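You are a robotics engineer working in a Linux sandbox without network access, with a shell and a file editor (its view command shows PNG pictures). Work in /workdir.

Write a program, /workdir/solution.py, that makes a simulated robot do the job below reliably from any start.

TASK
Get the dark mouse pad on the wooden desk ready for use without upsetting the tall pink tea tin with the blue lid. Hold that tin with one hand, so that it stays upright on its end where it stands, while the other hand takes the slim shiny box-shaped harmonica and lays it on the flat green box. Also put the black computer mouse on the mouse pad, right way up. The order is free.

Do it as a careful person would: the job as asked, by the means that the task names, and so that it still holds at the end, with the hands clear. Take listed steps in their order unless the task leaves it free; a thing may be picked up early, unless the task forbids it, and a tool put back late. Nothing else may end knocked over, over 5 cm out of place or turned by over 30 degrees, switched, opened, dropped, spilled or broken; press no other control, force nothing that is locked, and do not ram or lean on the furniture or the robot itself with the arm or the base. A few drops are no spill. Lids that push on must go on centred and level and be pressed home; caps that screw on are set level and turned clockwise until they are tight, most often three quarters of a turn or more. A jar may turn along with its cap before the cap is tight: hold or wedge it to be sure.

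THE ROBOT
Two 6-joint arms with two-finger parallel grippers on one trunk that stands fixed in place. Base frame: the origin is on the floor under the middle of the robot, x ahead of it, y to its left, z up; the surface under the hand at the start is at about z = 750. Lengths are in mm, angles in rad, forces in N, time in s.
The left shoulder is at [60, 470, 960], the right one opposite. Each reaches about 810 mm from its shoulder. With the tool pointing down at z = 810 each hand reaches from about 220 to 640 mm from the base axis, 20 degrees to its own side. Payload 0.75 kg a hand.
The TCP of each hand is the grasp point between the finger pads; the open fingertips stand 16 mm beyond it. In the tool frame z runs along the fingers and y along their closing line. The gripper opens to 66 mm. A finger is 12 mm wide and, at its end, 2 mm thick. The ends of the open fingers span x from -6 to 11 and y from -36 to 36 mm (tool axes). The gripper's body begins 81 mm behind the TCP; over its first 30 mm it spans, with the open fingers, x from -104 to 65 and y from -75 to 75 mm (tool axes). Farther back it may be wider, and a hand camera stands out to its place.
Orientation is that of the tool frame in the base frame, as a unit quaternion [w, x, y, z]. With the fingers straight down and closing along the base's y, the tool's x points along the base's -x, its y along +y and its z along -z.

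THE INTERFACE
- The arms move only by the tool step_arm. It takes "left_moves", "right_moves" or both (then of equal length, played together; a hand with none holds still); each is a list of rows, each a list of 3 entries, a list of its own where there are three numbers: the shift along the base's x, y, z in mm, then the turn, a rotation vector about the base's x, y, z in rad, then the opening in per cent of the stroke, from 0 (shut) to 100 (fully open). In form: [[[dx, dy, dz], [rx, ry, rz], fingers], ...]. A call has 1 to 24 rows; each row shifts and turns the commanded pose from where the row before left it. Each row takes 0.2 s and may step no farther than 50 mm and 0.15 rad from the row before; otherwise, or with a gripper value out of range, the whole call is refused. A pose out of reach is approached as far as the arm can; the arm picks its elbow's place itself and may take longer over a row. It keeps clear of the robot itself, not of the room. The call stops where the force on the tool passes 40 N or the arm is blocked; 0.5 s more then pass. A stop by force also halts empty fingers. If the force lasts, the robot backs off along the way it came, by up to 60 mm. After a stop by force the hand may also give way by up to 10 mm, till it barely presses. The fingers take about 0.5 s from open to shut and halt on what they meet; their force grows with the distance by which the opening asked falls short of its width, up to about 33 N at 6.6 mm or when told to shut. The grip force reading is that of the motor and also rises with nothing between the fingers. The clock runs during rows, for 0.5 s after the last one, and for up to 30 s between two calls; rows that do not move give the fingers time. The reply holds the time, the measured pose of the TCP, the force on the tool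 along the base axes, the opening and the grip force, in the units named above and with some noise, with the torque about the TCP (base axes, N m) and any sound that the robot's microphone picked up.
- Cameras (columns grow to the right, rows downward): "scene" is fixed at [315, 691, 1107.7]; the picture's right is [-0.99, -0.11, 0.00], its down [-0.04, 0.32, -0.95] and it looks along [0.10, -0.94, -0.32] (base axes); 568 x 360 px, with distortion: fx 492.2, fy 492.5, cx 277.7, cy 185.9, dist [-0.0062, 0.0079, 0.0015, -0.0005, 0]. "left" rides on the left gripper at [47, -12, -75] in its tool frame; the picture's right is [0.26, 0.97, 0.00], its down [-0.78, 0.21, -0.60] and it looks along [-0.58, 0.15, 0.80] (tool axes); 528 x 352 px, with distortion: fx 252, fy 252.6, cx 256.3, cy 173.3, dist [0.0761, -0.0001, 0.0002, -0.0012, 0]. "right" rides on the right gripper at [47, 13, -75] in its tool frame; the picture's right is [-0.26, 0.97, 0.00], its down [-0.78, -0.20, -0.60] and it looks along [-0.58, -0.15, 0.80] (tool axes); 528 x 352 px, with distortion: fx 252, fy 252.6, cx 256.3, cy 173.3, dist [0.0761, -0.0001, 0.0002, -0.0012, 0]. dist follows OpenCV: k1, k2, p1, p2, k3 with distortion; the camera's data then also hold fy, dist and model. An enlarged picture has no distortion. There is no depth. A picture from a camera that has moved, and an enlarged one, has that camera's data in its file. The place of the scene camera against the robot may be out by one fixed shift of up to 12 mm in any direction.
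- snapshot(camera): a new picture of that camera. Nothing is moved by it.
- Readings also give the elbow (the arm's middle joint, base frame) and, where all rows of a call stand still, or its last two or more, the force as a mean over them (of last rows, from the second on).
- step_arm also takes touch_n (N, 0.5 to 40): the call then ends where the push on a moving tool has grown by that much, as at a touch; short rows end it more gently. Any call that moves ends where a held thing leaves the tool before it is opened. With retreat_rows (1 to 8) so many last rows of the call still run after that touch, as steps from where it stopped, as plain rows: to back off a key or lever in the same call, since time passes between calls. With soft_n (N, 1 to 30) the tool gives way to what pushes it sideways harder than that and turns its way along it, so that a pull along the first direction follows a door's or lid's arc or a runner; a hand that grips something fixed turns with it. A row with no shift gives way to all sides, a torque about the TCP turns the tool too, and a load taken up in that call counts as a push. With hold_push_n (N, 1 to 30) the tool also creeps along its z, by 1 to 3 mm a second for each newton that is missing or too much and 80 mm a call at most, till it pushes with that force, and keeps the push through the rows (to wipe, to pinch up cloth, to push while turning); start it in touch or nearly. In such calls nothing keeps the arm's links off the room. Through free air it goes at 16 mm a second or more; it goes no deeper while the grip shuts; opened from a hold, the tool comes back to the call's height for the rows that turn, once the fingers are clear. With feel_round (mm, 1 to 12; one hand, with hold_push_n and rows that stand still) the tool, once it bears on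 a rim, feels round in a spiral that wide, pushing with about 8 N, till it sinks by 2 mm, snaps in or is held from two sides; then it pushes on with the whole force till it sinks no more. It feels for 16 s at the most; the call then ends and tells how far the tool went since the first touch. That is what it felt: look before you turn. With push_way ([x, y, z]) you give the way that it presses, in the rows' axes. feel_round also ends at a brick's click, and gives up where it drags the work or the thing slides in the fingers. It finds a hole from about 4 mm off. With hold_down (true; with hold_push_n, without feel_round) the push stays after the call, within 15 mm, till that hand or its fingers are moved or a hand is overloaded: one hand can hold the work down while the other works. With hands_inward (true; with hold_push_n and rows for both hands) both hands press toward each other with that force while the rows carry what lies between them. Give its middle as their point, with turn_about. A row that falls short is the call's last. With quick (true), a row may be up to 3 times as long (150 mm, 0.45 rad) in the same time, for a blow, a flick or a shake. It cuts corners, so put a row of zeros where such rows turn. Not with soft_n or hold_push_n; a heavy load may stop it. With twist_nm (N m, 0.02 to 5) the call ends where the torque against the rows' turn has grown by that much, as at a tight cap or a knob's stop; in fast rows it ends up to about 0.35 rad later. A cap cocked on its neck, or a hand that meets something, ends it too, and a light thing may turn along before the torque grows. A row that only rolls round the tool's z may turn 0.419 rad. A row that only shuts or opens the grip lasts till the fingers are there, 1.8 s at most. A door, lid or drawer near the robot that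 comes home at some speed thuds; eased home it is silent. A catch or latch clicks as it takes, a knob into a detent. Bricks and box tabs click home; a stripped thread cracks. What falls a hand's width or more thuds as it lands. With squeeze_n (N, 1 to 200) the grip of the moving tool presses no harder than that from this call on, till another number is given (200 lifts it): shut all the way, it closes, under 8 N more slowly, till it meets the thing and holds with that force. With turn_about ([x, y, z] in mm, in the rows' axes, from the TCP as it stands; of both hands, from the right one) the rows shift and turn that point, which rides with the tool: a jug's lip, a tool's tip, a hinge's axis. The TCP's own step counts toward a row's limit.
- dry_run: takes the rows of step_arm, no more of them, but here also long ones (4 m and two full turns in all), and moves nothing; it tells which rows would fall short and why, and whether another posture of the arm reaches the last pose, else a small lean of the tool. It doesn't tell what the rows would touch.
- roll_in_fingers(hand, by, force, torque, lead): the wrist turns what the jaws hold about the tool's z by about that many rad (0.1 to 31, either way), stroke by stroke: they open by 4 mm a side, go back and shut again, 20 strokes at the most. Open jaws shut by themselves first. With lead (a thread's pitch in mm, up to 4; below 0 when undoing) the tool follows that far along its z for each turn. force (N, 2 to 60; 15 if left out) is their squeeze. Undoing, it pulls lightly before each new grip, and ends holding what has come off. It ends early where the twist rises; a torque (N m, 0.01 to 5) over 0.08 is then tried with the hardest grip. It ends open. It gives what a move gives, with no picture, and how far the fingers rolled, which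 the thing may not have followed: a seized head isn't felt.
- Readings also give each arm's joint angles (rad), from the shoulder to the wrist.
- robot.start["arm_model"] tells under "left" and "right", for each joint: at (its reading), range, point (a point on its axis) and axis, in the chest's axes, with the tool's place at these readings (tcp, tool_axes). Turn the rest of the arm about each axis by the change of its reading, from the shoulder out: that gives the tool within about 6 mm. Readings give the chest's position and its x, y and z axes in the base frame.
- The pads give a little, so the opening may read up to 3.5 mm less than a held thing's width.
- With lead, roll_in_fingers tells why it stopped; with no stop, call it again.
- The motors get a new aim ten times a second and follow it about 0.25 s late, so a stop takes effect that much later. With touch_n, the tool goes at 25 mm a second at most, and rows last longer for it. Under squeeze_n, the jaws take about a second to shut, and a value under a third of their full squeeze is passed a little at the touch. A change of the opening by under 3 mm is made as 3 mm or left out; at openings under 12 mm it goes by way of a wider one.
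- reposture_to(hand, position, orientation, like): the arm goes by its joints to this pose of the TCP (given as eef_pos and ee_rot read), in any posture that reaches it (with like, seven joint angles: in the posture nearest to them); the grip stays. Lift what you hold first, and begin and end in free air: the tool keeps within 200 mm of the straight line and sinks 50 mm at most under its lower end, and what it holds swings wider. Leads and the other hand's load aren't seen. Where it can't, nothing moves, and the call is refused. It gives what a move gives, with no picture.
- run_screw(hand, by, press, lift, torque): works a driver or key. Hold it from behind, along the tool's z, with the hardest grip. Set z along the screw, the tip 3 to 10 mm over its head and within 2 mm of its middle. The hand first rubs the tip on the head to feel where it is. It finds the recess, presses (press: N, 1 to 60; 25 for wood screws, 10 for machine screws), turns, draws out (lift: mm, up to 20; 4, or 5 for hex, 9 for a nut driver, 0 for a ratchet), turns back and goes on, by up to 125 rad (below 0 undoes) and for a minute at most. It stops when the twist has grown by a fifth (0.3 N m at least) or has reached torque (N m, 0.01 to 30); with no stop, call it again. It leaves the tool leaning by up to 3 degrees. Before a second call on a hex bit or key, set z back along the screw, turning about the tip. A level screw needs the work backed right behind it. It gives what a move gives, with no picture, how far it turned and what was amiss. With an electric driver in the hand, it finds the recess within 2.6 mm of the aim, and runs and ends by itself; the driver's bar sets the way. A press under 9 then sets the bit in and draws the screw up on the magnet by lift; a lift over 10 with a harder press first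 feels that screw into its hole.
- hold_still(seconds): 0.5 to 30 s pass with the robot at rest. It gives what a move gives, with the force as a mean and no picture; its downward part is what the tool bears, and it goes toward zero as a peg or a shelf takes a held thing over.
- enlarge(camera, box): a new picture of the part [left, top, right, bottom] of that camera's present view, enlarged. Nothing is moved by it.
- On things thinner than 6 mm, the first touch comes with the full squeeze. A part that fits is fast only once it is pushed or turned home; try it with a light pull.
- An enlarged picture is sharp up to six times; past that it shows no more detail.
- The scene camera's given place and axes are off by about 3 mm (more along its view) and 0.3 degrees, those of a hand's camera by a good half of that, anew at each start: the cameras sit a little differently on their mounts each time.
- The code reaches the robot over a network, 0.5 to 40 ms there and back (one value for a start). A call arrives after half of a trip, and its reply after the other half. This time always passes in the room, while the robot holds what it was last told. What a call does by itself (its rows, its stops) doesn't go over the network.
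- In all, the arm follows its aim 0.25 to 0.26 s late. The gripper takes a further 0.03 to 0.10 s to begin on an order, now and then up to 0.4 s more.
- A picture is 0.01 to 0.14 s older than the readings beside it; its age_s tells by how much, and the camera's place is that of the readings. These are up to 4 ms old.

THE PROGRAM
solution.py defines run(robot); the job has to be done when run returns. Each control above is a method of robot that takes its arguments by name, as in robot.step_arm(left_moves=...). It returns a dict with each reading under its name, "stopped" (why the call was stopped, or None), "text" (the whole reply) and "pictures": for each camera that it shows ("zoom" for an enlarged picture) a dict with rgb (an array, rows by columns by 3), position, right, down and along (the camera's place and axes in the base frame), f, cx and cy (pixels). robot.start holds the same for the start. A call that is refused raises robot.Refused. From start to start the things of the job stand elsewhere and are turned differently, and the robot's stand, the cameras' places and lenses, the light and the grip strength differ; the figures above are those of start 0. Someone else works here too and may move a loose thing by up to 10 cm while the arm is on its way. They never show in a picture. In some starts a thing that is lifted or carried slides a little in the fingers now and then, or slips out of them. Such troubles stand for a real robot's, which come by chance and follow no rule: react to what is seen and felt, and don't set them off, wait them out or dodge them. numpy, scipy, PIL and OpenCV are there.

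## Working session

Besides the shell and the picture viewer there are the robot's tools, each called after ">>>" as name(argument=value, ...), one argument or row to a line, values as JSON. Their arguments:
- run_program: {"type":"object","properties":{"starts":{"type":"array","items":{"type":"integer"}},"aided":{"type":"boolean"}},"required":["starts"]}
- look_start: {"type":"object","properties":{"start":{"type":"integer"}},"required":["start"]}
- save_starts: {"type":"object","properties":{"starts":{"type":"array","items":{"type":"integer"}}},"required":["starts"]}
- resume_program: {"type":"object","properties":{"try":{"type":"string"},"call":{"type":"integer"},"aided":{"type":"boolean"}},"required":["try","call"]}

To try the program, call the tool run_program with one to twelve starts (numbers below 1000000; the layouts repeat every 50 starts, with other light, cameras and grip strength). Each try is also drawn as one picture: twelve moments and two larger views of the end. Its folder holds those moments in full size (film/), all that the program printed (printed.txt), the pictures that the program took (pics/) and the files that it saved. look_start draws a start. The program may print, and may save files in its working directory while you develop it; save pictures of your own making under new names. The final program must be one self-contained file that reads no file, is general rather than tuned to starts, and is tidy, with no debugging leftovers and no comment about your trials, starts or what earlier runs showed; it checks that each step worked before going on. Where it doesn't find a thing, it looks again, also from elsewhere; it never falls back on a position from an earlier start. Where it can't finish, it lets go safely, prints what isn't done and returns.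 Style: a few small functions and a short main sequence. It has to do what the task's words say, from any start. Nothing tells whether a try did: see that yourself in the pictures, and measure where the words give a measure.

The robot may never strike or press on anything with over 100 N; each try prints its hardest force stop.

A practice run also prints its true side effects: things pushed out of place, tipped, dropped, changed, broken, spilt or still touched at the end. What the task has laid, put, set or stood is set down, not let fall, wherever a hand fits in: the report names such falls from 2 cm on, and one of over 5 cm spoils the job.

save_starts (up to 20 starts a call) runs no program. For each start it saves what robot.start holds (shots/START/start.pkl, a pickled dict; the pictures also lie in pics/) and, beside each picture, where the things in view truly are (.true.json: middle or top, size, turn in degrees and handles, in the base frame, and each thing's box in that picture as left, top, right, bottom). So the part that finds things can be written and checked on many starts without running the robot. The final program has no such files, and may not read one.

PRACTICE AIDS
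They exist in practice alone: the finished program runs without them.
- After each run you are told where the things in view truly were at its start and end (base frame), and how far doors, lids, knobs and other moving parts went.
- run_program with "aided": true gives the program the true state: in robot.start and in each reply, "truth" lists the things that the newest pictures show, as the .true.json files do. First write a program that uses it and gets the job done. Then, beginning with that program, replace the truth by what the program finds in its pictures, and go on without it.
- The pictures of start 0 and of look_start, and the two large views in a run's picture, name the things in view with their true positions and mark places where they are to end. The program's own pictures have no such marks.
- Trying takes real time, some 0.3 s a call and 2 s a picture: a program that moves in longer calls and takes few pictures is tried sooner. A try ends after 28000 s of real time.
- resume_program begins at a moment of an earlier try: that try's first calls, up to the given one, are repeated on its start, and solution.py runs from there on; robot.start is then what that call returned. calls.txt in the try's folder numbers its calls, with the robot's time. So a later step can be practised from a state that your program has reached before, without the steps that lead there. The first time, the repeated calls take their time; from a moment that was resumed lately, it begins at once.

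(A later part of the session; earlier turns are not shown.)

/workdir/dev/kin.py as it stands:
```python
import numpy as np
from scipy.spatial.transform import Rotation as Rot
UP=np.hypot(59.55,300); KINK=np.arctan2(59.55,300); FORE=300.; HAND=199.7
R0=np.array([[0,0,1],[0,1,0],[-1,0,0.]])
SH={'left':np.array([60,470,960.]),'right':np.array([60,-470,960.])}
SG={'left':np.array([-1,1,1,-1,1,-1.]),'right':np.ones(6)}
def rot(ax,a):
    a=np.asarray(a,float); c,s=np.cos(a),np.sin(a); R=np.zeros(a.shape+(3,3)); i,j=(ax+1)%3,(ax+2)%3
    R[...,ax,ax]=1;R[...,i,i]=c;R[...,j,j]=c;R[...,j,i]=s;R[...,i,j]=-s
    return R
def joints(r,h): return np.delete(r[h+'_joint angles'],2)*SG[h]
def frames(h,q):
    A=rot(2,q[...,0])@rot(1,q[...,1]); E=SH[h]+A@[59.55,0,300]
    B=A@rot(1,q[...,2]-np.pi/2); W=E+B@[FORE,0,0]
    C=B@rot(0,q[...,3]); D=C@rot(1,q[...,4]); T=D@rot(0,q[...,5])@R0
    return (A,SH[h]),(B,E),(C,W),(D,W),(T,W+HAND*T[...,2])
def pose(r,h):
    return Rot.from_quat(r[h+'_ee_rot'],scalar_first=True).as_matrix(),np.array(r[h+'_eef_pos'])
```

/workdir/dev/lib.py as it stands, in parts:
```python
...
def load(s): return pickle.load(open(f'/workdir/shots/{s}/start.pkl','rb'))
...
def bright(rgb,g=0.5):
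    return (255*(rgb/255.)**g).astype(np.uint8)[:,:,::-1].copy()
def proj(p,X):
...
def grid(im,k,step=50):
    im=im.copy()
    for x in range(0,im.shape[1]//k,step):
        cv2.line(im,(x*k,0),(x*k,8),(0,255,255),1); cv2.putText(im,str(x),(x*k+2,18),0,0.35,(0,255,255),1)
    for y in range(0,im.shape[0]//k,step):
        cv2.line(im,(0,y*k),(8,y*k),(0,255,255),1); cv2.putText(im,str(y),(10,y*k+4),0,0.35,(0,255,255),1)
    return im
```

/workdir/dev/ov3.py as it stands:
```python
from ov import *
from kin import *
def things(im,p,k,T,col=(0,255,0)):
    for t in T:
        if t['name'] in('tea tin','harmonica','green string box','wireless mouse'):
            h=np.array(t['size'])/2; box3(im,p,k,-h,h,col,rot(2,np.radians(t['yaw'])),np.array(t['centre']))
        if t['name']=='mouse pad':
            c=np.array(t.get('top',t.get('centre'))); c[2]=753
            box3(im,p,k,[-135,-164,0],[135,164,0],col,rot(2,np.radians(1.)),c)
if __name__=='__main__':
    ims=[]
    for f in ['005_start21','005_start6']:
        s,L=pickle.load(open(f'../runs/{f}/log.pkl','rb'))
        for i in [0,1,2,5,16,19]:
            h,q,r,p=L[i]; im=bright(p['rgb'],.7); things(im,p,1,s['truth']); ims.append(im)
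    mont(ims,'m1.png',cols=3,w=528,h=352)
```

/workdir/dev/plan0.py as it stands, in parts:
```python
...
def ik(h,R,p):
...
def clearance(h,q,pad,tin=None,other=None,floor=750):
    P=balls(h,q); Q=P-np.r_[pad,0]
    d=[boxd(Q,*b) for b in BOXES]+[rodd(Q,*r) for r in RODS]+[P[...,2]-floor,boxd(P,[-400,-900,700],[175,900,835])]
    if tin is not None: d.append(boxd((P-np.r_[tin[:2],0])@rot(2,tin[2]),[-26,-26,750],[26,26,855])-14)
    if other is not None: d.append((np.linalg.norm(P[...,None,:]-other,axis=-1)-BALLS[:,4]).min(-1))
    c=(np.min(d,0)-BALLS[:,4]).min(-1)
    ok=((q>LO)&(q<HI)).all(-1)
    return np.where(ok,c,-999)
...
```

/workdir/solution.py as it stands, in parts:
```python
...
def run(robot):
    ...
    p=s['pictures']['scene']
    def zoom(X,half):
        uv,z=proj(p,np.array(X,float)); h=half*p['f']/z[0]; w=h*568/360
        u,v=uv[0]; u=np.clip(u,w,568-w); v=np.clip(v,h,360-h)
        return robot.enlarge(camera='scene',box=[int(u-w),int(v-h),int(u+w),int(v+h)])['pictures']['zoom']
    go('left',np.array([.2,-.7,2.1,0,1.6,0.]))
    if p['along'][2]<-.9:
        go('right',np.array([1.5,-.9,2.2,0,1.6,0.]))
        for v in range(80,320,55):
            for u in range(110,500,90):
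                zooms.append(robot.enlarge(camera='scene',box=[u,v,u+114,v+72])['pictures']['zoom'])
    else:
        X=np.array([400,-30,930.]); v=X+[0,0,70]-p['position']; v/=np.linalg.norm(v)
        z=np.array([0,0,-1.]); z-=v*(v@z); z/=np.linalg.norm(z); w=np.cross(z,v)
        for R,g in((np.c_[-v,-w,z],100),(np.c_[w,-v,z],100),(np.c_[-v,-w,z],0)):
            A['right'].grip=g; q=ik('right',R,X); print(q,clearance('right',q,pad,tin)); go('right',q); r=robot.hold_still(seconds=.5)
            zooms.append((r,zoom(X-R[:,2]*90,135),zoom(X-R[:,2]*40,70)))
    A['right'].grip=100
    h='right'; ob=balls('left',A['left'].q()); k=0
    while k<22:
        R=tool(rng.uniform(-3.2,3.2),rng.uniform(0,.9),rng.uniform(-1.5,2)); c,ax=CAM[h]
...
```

>>> run_program(
  starts=[21,6],
  aided=true,
)

```text
start 21: the program crashed; ended at 16 s after 9 calls; force stops 0; side effects: none; picture: runs/006_start21/film.png
truly, at the start (base frame, mm): tea tin middle [457.0, 146.0, 809.0], turned -170.0 degrees; harmonica middle [529.0, -22.0, 763.0], turned -43.0 degrees; green string box middle [344.0, -175.0, 755.0], turned -16.0 degrees; wireless mouse middle [500.0, -124.0, 769.0], turned 103.0 degrees; mouse pad top [505.0, 91.0, 753.0], turned -90.0 degrees; foam windscreen middle [294.0, 292.0, 981.0], turned 136.0 degrees; microphone middle [287.0, 287.0, 949.0], turned to -0.0 degrees (shut -25.0, open 25.0); microphone mute button middle [257.0, 275.0, 925.0], slid to -0.0 (shut 0.0, open 2.0); computer glass door middle [492.0, -257.0, 958.0], turned to 0.0 degrees (shut 0.0, open 42.0); microphone plug middle [269.0, 273.0, 866.0], turned -90.0 degrees; toy robot middle [363.0, -281.0, 820.0], turned -140.0 degrees; microphone cable middle [295.0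, 296.0, 868.0]; green string box flap middle [344.0, -176.0, 761.0], turned to -0.0 degrees (shut 0.0, open 150.0); lid middle [457.0, 146.0, 860.0], turned -170.0 degrees; boom head middle [339.0, 347.0, 903.0], turned to -0.0 degrees (shut -45.0, open 12.0); second mouse button middle [467.0, -115.0, 773.0], slid to -0.0 (shut 0.0, open 1.0)
truly, at the end (base frame, mm): tea tin middle [457.0, 146.0, 809.0], turned -170.0 degrees; harmonica middle [529.0, -22.0, 763.0], turned -43.0 degrees; green string box middle [344.0, -175.0, 755.0], turned -16.0 degrees; wireless mouse middle [500.0, -124.0, 769.0], turned 103.0 degrees; mouse pad top [505.0, 91.0, 753.0], turned -90.0 degrees; foam windscreen middle [294.0, 292.0, 981.0], turned 136.0 degrees; microphone middle [287.0, 287.0, 949.0], turned to -0.0 degrees (shut -25.0, open 25.0); boom head middle [339.0, 347.0, 903.0], turned to -0.0 degrees (shut -45.0, open 12.0); boom upper arm middle [468.0, 480.0, 965.0], turned to 0.0 degrees (shut -12.0, open 45.0); microphone mute button middle [257.0, 275.0, 925.0], slid to -0.0 (shut 0.0, open 2.0); furry clip microphone middle [517.0, 530.0, 1009.0], turned -90.0 degrees; boom upper link middle [483.0, 496.0, 945.0], turned to 0.0 degrees (shut -12.0, open 45.0); microphone cable middle [295.0, 296.0, 868.0]; microphone plug middle [269.0, 273.0, 866.0], turned -90.0 degrees; boom elbow middle [583.0, 605.0, 1004.0], turned to -0.0 degrees (shut -35.0, open 15.0); toy robot middle [363.0, -281.0, 820.0], turned -140.0 degrees
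truly, parts that move: microphone turns from -25 (shut) to 25 (open) degrees: -0 at the start, -0 to -0 on the way, -0 at the end; microphone mute button slides from 0 (shut) to 2 (open) mm: -0 at the start, -0 to -0 on the way, -0 at the end; computer glass door turns from 0 (shut) to 42 (open) degrees: 0 at the start, 0 to 0 on the way, 0 at the end; green string box flap turns from 0 (shut) to 150 (open) degrees: -0 at the start, -0 to -0 on the way, -0 at the end; boom head turns from -45 (shut) to 12 (open) degrees: -0 at the start, -0 to -0 on the way, -0 at the end; second mouse button slides from 0 (shut) to 1 (open) mm: -0 at the start, -0 to -0 on the way, -0 at the end; boom upper arm turns from -12 (shut) to 45 (open) degrees: 0 at the start, 0 to 0 on the way, 0 at the end; boom upper link turns from -12 (shut) to 45 (open) degrees: 0 at the start, 0 to 0 on the way, 0 at the end
Traceback (most recent call last):
  File "solution.py", line 26, in run
    zooms.append(robot.enlarge(camera='scene',box=[u,v,u+114,v+72])['pictures']['zoom'])
                 ~~~~~~~~~~~~~^^^^^^^^^^^^^^^^^^^^^^^^^^^^^^^^^^^^^
Refused: 584 is not a number from 0 to 568

start 6: the program crashed; ended at 5 s after 1 calls; force stops 0; side effects: none; picture: runs/006_start6/film.png
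truly, at the start (base frame, mm): tea tin middle [622.0, 103.0, 809.0], turned -175.0 degrees; harmonica middle [455.0, 4.0, 763.0], turned 88.0 degrees; green string box middle [373.0, -170.0, 755.0], turned 119.0 degrees; wireless mouse middle [575.0, -150.0, 769.0], turned 95.0 degrees; mouse pad top [555.0, 91.0, 753.0], turned -90.0 degrees; computer glass door middle [542.0, -257.0, 958.0], turned to 0.0 degrees (shut 0.0, open 42.0); toy robot middle [413.0, -281.0, 820.0], turned -140.0 degrees; green string box flap middle [374.0, -170.0, 761.0], turned to -0.0 degrees (shut 0.0, open 150.0); mobile phone middle [386.0, 730.0, 754.0], turned -78.0 degrees; orange usb stick middle [374.0, 805.0, 754.0], turned -71.0 degrees; furry clip microphone middle [567.0, 530.0, 1009.0], turned -90.0 degrees; tuner power button middle [413.0, 836.0, 768.0], slid to -0.0 (shut 0.0, open 2.0); boom upper arm middle [518.0, 480.0, 965.0], turned to 0.0 degrees (shut -12.0, open 45.0); boom upper link middle [533.0, 496.0, 945.0], turned to 0.0 degrees (shut -12.0, open 45.0); string winder head middle [495.0, 764.0, 757.0], turned to 0.0 degrees (shut 0.0, open 360.0); boom elbow middle [633.0, 605.0, 1004.0], turned to -0.0 degrees (shut -35.0, open 15.0)
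truly, at the end (base frame, mm): tea tin middle [622.0, 103.0, 809.0], turned -175.0 degrees; harmonica middle [455.0, 4.0, 763.0], turned 88.0 degrees; green string box middle [373.0, -170.0, 755.0], turned 119.0 degrees; wireless mouse middle [575.0, -150.0, 769.0], turned 95.0 degrees; mouse pad top [555.0, 91.0, 753.0], turned -90.0 degrees; computer glass door middle [542.0, -257.0, 958.0], turned to 0.0 degrees (shut 0.0, open 42.0); toy robot middle [413.0, -281.0, 820.0], turned -140.0 degrees; green string box flap middle [374.0, -170.0, 761.0], turned to -0.0 degrees (shut 0.0, open 150.0); foam windscreen middle [344.0, 292.0, 981.0], turned 136.0 degrees; microphone middle [337.0, 287.0, 949.0], turned to -0.0 degrees (shut -25.0, open 25.0); boom upper arm middle [518.0, 480.0, 965.0], turned to 0.0 degrees (shut -12.0, open 45.0); furry clip microphone middle [567.0, 530.0, 1009.0], turned -90.0 degrees; boom upper link middle [533.0, 496.0, 945.0], turned to 0.0 degrees (shut -12.0, open 45.0); second mouse button middle [544.0, -137.0, 773.0], slid to -0.0 (shut 0.0, open 1.0); scroll wheel middle [543.0, -153.0, 772.0], turned to 0.0 degrees (shut 0.0, open 360.0); microphone plug middle [319.0, 273.0, 866.0], turned -90.0 degrees
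truly, parts that move: computer glass door turns from 0 (shut) to 42 (open) degrees: 0 at the start, 0 to 0 on the way, 0 at the end; green string box flap turns from 0 (shut) to 150 (open) degrees: -0 at the start, -0 to -0 on the way, -0 at the end; tuner power button slides from 0 (shut) to 2 (open) mm: -0 at the start, -0 to -0 on the way, -0 at the end; boom upper arm turns from -12 (shut) to 45 (open) degrees: 0 at the start, 0 to 0 on the way, 0 at the end; boom upper link turns from -12 (shut) to 45 (open) degrees: 0 at the start, 0 to 0 on the way, 0 at the end; string winder head turns from 0 (shut) to 360 (open) degrees: 0 at the start, 0 to 0 on the way, 0 at the end; boom elbow turns from -35 (shut) to 15 (open) degrees: -0 at the start, -0 to -0 on the way, -0 at the end; microphone turns from -25 (shut) to 25 (open) degrees: -0 at the start, -0 to -0 on the way, -0 at the end
[0.87  nan  nan  nan  nan  nan] -999.0
Traceback (most recent call last):
  File "solution.py", line 31, in run
    A['right'].grip=g; q=ik('right',R,X); print(q,clearance('right',q,pad,tin)); go('right',q); r=robot.hold_still(seconds=.5)
                                                                                 ~~^^^^^^^^^^^
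  File "solution.py", line 13, in go
    path=route(A[h].q(),q,lambda q:clearance(h,q,pad,tin,ob,790),25)
  File "/workdir/dev/plan0.py", line 42, in route
    if free(a,b): return [a,b]
       ~~~~^^^^^
  File "/workdir/dev/plan0.py", line 41, in <lambda>
    free=lambda u,v: clear(seg(u,v)).min()>=need
                           ~~~^^^^^
  File "/workdir/dev/plan0.py", line 38, in seg
    def seg(a,b,step=0.04): return np.linspace(a,b,int(np.abs(b-a).max()/step)+2)
                                                   ~~~^^^^^^^^^^^^^^^^^^^^^^^^
ValueError: cannot convert float NaN to integer
```

```bash
cd /workdir; sed -i 's/range(110,500,90)/range(110,450,85)/; s/range(80,320,55)/range(80,289,52)/; s/X=np.array(\[400,-30,930.\])/X=np.array([290,-120,950.])/' solution.py; cd dev; python3 -c "
from plan0 import *
from lib import *
p=load(6)['pictures']['scene']
X=np.array([290,-120,950.]); v=X+[0,0,70]-p['position']; v/=np.linalg.norm(v)
z=np.array([0,0,-1.]); z-=v*(v@z); z/=np.linalg.norm(z); w=np.cross(z,v)
for R in (np.c_[-v,-w,z],np.c_[w,-v,z]): q=ik('right',R,X); print(np.linalg.det(R),q,clearance('right',q,[555,91]),proj(p,X))
"
```

```text
0.9999999999999998 [0.90661697 0.49566286 1.28407963 0.1765748  1.72965533 0.4484305 ] 79.7444343245748 (array([[375.99696578, 197.38908621]]), array([648.15493]))
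1.0 [ 0.90661697  0.49566286  1.28407963  0.1765748   1.72965533 -1.12236583] 88.45159920346202 (array([[375.99696578, 197.38908621]]), array([648.15493]))
```

>>> run_program(
  starts=[21,6],
  aided=true,
)

```text
start 21: the program ran to its end; ended at 198 s after 104 calls; force stops 0; side effects: none; picture: runs/007_start21/film.png
truly, at the start (base frame, mm): tea tin middle [457.0, 146.0, 809.0], turned -170.0 degrees; harmonica middle [529.0, -22.0, 763.0], turned -43.0 degrees; green string box middle [344.0, -175.0, 755.0], turned -16.0 degrees; wireless mouse middle [500.0, -124.0, 769.0], turned 103.0 degrees; mouse pad top [505.0, 91.0, 753.0], turned -90.0 degrees; foam windscreen middle [294.0, 292.0, 981.0], turned 136.0 degrees; microphone middle [287.0, 287.0, 949.0], turned to -0.0 degrees (shut -25.0, open 25.0); microphone mute button middle [257.0, 275.0, 925.0], slid to -0.0 (shut 0.0, open 2.0); computer glass door middle [492.0, -257.0, 958.0], turned to 0.0 degrees (shut 0.0, open 42.0); microphone plug middle [269.0, 273.0, 866.0], turned -90.0 degrees; toy robot middle [363.0, -281.0, 820.0], turned -140.0 degrees; microphone cable middle [295.0, 296.0, 868.0]; green string box flap middle [344.0, -176.0, 761.0], turned to -0.0 degrees (shut 0.0, open 150.0); lid middle [457.0, 146.0, 860.0], turned -170.0 degrees; boom head middle [339.0, 347.0, 903.0], turned to -0.0 degrees (shut -45.0, open 12.0); second mouse button middle [467.0, -115.0, 773.0], slid to -0.0 (shut 0.0, open 1.0)
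truly, at the end (base frame, mm): tea tin middle [457.0, 146.0, 809.0], turned -170.0 degrees; harmonica middle [529.0, -22.0, 763.0], turned -43.0 degrees; green string box middle [344.0, -175.0, 755.0], turned -16.0 degrees; wireless mouse middle [500.0, -124.0, 769.0], turned 103.0 degrees; mouse pad top [505.0, 91.0, 753.0], turned -90.0 degrees; second mouse button middle [467.0, -115.0, 773.0], slid to -0.0 (shut 0.0, open 1.0); scroll wheel middle [469.0, -131.0, 772.0], turned to 0.0 degrees (shut 0.0, open 360.0); main mouse button middle [474.0, -146.0, 774.0], slid to -0.0 (shut 0.0, open 1.0); lid middle [457.0, 146.0, 860.0], turned -170.0 degrees; mouse forward button middle [493.0, -156.0, 769.0], slid to -0.0 (shut 0.0, open 1.0); mouse pad middle [505.0, 91.0, 751.0], turned -89.0 degrees; green string box flap middle [344.0, -176.0, 761.0], turned to -0.0 degrees (shut 0.0, open 150.0); foam windscreen middle [294.0, 292.0, 981.0], turned 136.0 degrees; monitor power button middle [664.0, 32.0, 881.0], slid to -0.0 (shut 0.0, open 2.0); computer glass door middle [492.0, -257.0, 958.0], turned to 0.0 degrees (shut 0.0, open 42.0); microphone middle [287.0, 287.0, 949.0], turned to -0.0 degrees (shut -25.0, open 25.0)
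truly, parts that move: microphone turns from -25 (shut) to 25 (open) degrees: -0 at the start, -0 to -0 on the way, -0 at the end; microphone mute button slides from 0 (shut) to 2 (open) mm: -0 at the start, -0 to -0 on the way, -0 at the end; computer glass door turns from 0 (shut) to 42 (open) degrees: 0 at the start, 0 to 0 on the way, 0 at the end; green string box flap turns from 0 (shut) to 150 (open) degrees: -0 at the start, -0 to -0 on the way, -0 at the end; boom head turns from -45 (shut) to 12 (open) degrees: -0 at the start, -0 to -0 on the way, -0 at the end; second mouse button slides from 0 (shut) to 1 (open) mm: -0 at the start, -0 to -0 on the way, -0 at the end; boom upper arm turns from -12 (shut) to 45 (open) degrees: 0 at the start, 0 to 0 on the way, 0 at the end; boom upper link turns from -12 (shut) to 45 (open) degrees: 0 at the start, 0 to 0 on the way, 0 at the end
2.6 -3.3 -0.1] dq [ 0.   0.2 -1.2  3.   2.8 -2.9] [-8.04, -13.98, 1.92]
[ 1.04  0.44  1.21 -0.11  1.44  1.35] dp [ -0.2   0.2 -19.3] dq [ 0.2  2.1  0.2 -0.4 -0.2 -0.3] [-0.3, 0.59, -8.92]
[ 1.18  0.44  1.18 -0.43  1.31 -2.09] dp [ 0.8 -1.2 -2.7] dq [-0.3  1.8 -2.9  0.9  3.4 -1.2] [-6.47, -16.93, -5.91]
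[ 0.98  0.14  1.62 -0.17  1.04 -1.49] dp [  1.    2.3 -10.6] dq [-0.4  2.6 -2.4  1.3  2.9 -1.6] [10.49, 16.54, 3.34]
[ 0.98  0.26  1.67 -0.16  1.14 -0.18] dp [1.6 0.4 6.8] dq [-0.6 -0.5 -0.6  1.2  0.6 -1.3] [1.93, 1.67, 5.6]
[ 0.93  0.62  0.86 -0.22  1.65 -2.27] dp [-1.3  1.5  0. ] dq [ 0.2  2.4 -4.3  0.1  4.  -0.6] [-18.22, -23.52, -9.78]
[ 0.94  0.75  0.82 -0.1   1.52 -0.32] dp [ 0.9 -1.1  2.5] dq [-0.6  0.4 -1.3  1.1  1.2 -0.9] [-4.73, -6.79, 2.39]
[ 1.17  0.47  1.53 -0.45  1.1   2.23] dp [  0.5  -2.9 -14. ] dq [ 0.   2.3 -0.7 -0.5  1.1  0.1] [8.88, 19.14, -3.46]
[ 1.16  0.24  1.71 -0.33  1.02  1.65] dp [  0.4  -0.9 -10.6] dq [ 0.3  1.6 -0.2 -0.8  0.6  0.9] [6.22, 15.96, -2.05]
[ 1.06  0.42  1.65 -0.63  0.49  2.25] dp [-2.8 -2.7 -0.7] dq [ 0.5 -0.3  0.5 -1.5  1.   1.5] [-8.39, -13.44, 2.12]
[ 1.02  0.26  1.91 -1.18  0.51 -1.6 ] dp [  0.6   0.3 -13.7] dq [ 0.1  2.2 -1.8  4.5  1.7 -4.6] [9.76, 14.42, -4.94]
[ 1.27  0.57  1.39 -0.71  1.28 -1.45] dp [ 1.  -3.6  1.6] dq [-0.5  0.3 -1.2  1.3  1.8 -1.7] [-4.92, -19.63, -0.58]
[ 1.37  0.54  1.16 -0.47  1.86  0.25] dp [  2.3   0.  -13.7] dq [-0.4  1.8 -0.1  0.4 -0.1 -0.9] [2.3, 7.33, -4.8]
[ 0.88  0.69  0.86 -0.06  1.61 -0.75] dp [-2.1 -1.1  0.3] dq [-0.3  0.7 -1.3  1.   1.8 -0.3] [-15.39, -17.37, -3.67]
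[ 0.92  0.36  1.43 -0.17  1.01  0.99] dp [  1.6  -0.5 -17. ] dq [-0.3  1.9  0.   0.3 -0.2 -0.4] [14.57, 17.6, 1.45]
[ 0.87  0.34  1.22 -0.15  1.3   2.78] dp [  0.3   2.  -14.9] dq [ 0.6  2.7 -1.7 -1.2  2.1  0.5] [0.19, 0.97, -4.88]
[ 0.95  0.58  0.82 -0.15  1.49  2.76] dp [ 2.  -1.2  0.7] dq [ 0.2  1.7 -3.3 -1.1  2.9  0.4] [-16.49, -25.12, -12.02]
[ 0.96  0.22  1.72 -0.2   0.99 -0.28] dp [  0.2   0.5 -11.2] dq [-0.5  1.9 -1.   1.6  1.  -1.4] [10.32, 14.36, -0.72]
[0.83 0.24 1.54 0.25 1.13 0.54] dp [ -0.1  -0.8 -10.5] dq [-0.1  1.1  0.3  0.  -0.  -0.1] [-4.56, -3.71, -7.96]
[ 1.05  0.68  1.18 -0.51  0.83  2.47] dp [-0.3 -3.8 -2.2] dq [ 0.3  0.2 -0.1 -1.   1.3  0.4] [-10.37, -19.8, 0.63]
[ 1.15  1.    0.77 -0.75  1.45 -2.95] dp [ 2.  -2.1 -1.3] dq [-0.2  1.8 -3.  -0.2  2.4 -1.4] [-12.84, -30.73, 0.88]
[ 0.89  0.76  0.95 -0.06  1.33  0.79] dp [ -2.3  -0.8 -23.2] dq [ 0.1  2.3 -0.  -0.  -0.3 -0.4] [9.77, 13.49, -5.0]

start 6: the program ran to its end; ended at 183 s after 91 calls; force stops 0; side effects: none; picture: runs/007_start6/film.png
truly, at the start (base frame, mm): tea tin middle [622.0, 103.0, 809.0], turned -175.0 degrees; harmonica middle [455.0, 4.0, 763.0], turned 88.0 degrees; green string box middle [373.0, -170.0, 755.0], turned 119.0 degrees; wireless mouse middle [575.0, -150.0, 769.0], turned 95.0 degrees; mouse pad top [555.0, 91.0, 753.0], turned -90.0 degrees; computer glass door middle [542.0, -257.0, 958.0], turned to 0.0 degrees (shut 0.0, open 42.0); toy robot middle [413.0, -281.0, 820.0], turned -140.0 degrees; green string box flap middle [374.0, -170.0, 761.0], turned to -0.0 degrees (shut 0.0, open 150.0); mobile phone middle [386.0, 730.0, 754.0], turned -78.0 degrees; orange usb stick middle [374.0, 805.0, 754.0], turned -71.0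 degrees; furry clip microphone middle [567.0, 530.0, 1009.0], turned -90.0 degrees; tuner power button middle [413.0, 836.0, 768.0], slid to -0.0 (shut 0.0, open 2.0); boom upper arm middle [518.0, 480.0, 965.0], turned to 0.0 degrees (shut -12.0, open 45.0); boom upper link middle [533.0, 496.0, 945.0], turned to 0.0 degrees (shut -12.0, open 45.0); string winder head middle [495.0, 764.0, 757.0], turned to 0.0 degrees (shut 0.0, open 360.0); boom elbow middle [633.0, 605.0, 1004.0], turned to -0.0 degrees (shut -35.0, open 15.0)
truly, at the end (base frame, mm): tea tin middle [622.0, 103.0, 809.0], turned -175.0 degrees; harmonica middle [455.0, 4.0, 763.0], turned 88.0 degrees; green string box middle [373.0, -170.0, 755.0], turned 119.0 degrees; wireless mouse middle [575.0, -150.0, 769.0], turned 95.0 degrees; mouse pad top [555.0, 91.0, 753.0], turned -90.0 degrees; computer glass door middle [542.0, -257.0, 958.0], turned to 0.0 degrees (shut 0.0, open 42.0); second mouse button middle [544.0, -137.0, 773.0], slid to -0.0 (shut 0.0, open 1.0); scroll wheel middle [543.0, -153.0, 772.0], turned to 0.0 degrees (shut 0.0, open 360.0); main mouse button middle [546.0, -168.0, 774.0], slid to -0.0 (shut 0.0, open 1.0); green string box flap middle [374.0, -170.0, 761.0], turned to -0.0 degrees (shut 0.0, open 150.0); toy robot middle [413.0, -281.0, 820.0], turned -140.0 degrees; foam windscreen middle [344.0, 292.0, 981.0], turned 136.0 degrees; microphone middle [337.0, 287.0, 949.0], turned to -0.0 degrees (shut -25.0, open 25.0); lid middle [622.0, 103.0, 860.0], turned -175.0 degrees; mouse pad middle [555.0, 91.0, 751.0], turned -89.0 degrees; monitor power button middle [714.0, 32.0, 881.0], slid to -0.0 (shut 0.0, open 2.0)
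truly, parts that move: computer glass door turns from 0 (shut) to 42 (open) degrees: 0 at the start, 0 to 0 on the way, 0 at the end; green string box flap turns from 0 (shut) to 150 (open) degrees: -0 at the start, -0 to -0 on the way, -0 at the end; tuner power button slides from 0 (shut) to 2 (open) mm: -0 at the start, -0 to -0 on the way, -0 at the end; boom upper arm turns from -12 (shut) to 45 (open) degrees: 0 at the start, 0 to 0 on the way, 0 at the end; boom upper link turns from -12 (shut) to 45 (open) degrees: 0 at the start, 0 to 0 on the way, 0 at the end; string winder head turns from 0 (shut) to 360 (open) degrees: 0 at the start, 0 to 0 on the way, 0 at the end; boom elbow turns from -35 (shut) to 15 (open) degrees: -0 at the start, -0 to -0 on the way, -0 at the end; microphone turns from -25 (shut) to 25 (open) degrees: -0 at the start, -0 to -0 on the way, -0 at the end
0.68 -1.8 ] dp [ 1.3 -1.3  1.5] dq [-0.2  0.5 -1.9  2.1  2.7 -2. ] [1.72, 3.03, 4.92]
[ 0.96  0.55  1.03 -0.1   1.5   1.26] dp [-1.3 -1.  -9.5] dq [ 0.3  0.7  0.7 -0.6 -0.3 -0. ] [-5.7, -7.31, -6.67]
[ 1.09  0.52  1.04 -0.4   1.32 -2.2 ] dp [ 0.1 -1.1 -6.4] dq [-0.1  2.3 -3.2  0.7  3.6 -0.9] [-4.26, -8.5, -2.9]
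[ 0.88  0.24  1.48 -0.13  1.06 -1.6 ] dp [  0.    1.6 -12.3] dq [-0.1  2.7 -2.5  0.9  3.2 -1. ] [9.81, 12.1, 0.16]
[ 0.89  0.35  1.53 -0.15  1.17 -0.28] dp [-0.5 -0.8  3.4] dq [-0.5 -0.4 -0.1  1.3  0.5 -1. ] [2.19, 1.36, 5.18]
[ 1.07  0.54  1.41 -0.43  1.11  2.12] dp [-2.2 -4.4  0.1] dq [ 0.4 -0.4  1.  -0.9  0.3  0.7] [-6.91, -14.13, 1.01]
[ 0.73  0.84  0.8  -0.4   1.48 -0.82] dp [-2.8  0.5 -1.4] dq [-0.2  0.4 -0.8  1.4  1.3 -1.1] [-19.43, -16.72, -2.48]
[ 1.05  0.31  1.61 -0.3   1.03  1.53] dp [ -0.2  -2.1 -12.8] dq [ 0.2  1.3  0.4 -0.9 -0.2  0.3] [8.76, 15.01, -1.01]
[ 0.96  0.5   1.51 -0.48  0.5   2.04] dp [-3.4 -1.7 -2.1] dq [ 0.5 -0.2  0.6 -1.8  0.5  1.8] [-8.35, -12.04, 2.21]
[ 0.92  0.34  1.79 -1.09  0.45 -1.77] dp [ -1.7  -1.1 -15.6] dq [ 0.3  1.9 -1.2  3.8  2.2 -3.5] [9.09, 13.47, -4.26]
[ 1.17  0.63  1.29 -0.72  1.25 -1.55] dp [-1.3 -1.9 -0.6] dq [-0.1  0.6 -1.2  1.   1.8 -1.6] [-6.33, -17.14, -0.08]
[ 1.28  0.59  1.08 -0.51  1.84  0.14] dp [ -0.4  -1.  -16.5] dq [-0.2  1.5  0.7  0.6 -0.5 -0.6] [2.11, 3.41, -6.84]
[ 0.84  0.47  1.25 -0.14  1.06  0.89] dp [ -1.9  -1.  -19.3] dq [ 0.   1.2  1.2  0.1 -1.  -0.3] [14.24, 16.78, 0.75]
[ 0.79  0.48  1.   -0.12  1.37  2.69] dp [-1.5  0.9 -2.9] dq [ 0.8  1.1 -1.3 -1.5  1.6  0.4] [-6.63, -6.57, -3.3]
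[ 0.87  0.79  1.03 -0.4   1.12  2.94] dp [-0.4 -1.1  2.2] dq [ 0.4  0.7 -1.7 -0.8  2.3  0.3] [-1.01, -2.25, 4.08]
[ 0.86  0.32  1.58 -0.17  1.02 -0.4 ] dp [ -1.9  -1.1 -13. ] dq [-0.5  1.5 -0.2  1.5  0.5 -1.4] [11.81, 13.83, -0.95]
[0.75 0.36 1.36 0.26 1.21 0.47] dp [-2.4 -1.2  0.2] dq [ 0.1 -0.6  0.9  0.2 -0.5 -0.3] [-13.02, -10.91, -3.99]
[ 0.97  0.79  0.98 -0.44  0.88  2.32] dp [-3.2 -3.1 -1.7] dq [ 0.5 -0.2  0.8 -1.6  0.9  1.5] [-6.63, -10.91, 2.31]
[0.88 0.56 1.23 0.04 1.1  1.75] dp [ -0.6  -0.7 -20.1] dq [ 0.4  2.   0.1 -1.2 -0.4  0.7] [12.77, 16.43, -2.5]
[ 0.97  0.66  1.21 -0.31  1.2  -0.86] dp [-1.3 -3.4 -0.4] dq [-0.7 -0.  -0.2  1.8  0.9 -1.2] [-7.54, -11.3, 0.64]
[ 1.2   0.75  1.07 -0.73  1.06 -1.45] dp [-1.9 -2.8 -1.9] dq [-0.2  0.8 -2.   2.4  2.7 -2.3] [-5.75, -15.84, 0.95]
[ 0.78  0.6   1.04 -0.16  1.46 -2.5 ] dp [ -2.3   0.8 -18.8] dq [ 0.4  3.5 -2.7 -0.4  3.1  0.1] [11.92, 12.79, -2.24]
```

```bash
cd /workdir/dev; cat > hand.py <<'E'
from ov3 import *
Z=pickle.load(open('../runs/007_start6/zooms.pkl','rb'))
ims=[]
for k,(r,a,b) in enumerate(Z[:2]):
    R,X=pose(r,'right')
    # resample in the tool's plane (y-z for k=0, x-z for k=1), 3.2 px/mm
    s=3.2; U,V=np.meshgrid(np.arange(-130,130,1/s),np.arange(-230,40,1/s))
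    P=X+U[...,None]*R[:,1-k]+V[...,None]*R[:,2]
    uv=proj(a,P.reshape(-1,3))[0].reshape(U.shape+(2,)).astype(np.float32)
    im=cv2.remap(bright(a['rgb'],.45),uv,None,cv2.INTER_CUBIC)
    for u in range(-120,121,20):
        for v in range(-220,40,20): cv2.circle(im,(int((u+130)*s),int((v+230)*s)),1,(0,255,0),-1)
        cv2.putText(im,str(u),(int((u+130)*s)-10,12),0,.4,(0,255,255))
    for v in range(-220,40,20): cv2.putText(im,str(v),(0,int((v+230)*s)+4),0,.4,(0,255,255))
    ims.append(im)
cv2.imwrite('m1.png',np.hstack(ims))
# reference orthophoto
Z=pickle.load(open('../runs/007_start21/zooms.pkl','rb'))
U,V=np.meshgrid(np.arange(-420,300,.5),np.arange(-240,230,.5)); P=np.stack([V+505,U+91,0*U+751.5],-1).reshape(-1,3)
acc=np.zeros(U.shape+(3,));w=np.zeros(U.shape)
H=Z[0]['rgb'].shape; wy,wx=np.mgrid[:H[0],:H[1]]; W=np.minimum(np.minimum(wx,H[1]-1-wx),np.minimum(wy,H[0]-1-wy)).astype(np.float32)
for p in Z:
    uv=proj(p,P)[0].reshape(U.shape+(2,)).astype(np.float32); ww=cv2.remap(W,uv,None,1)
    acc+=cv2.remap(p['rgb'],uv,None,1)*ww[...,None]; w+=ww
O=acc/np.maximum(w,1e-3)[...,None]; np.save('ortho_raw.npy',O.astype(np.float32)); cv2.imwrite('m2.png',grid(bright(O,.7),1,100))
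E
python3 hand.py
```

```text
(no output)
```

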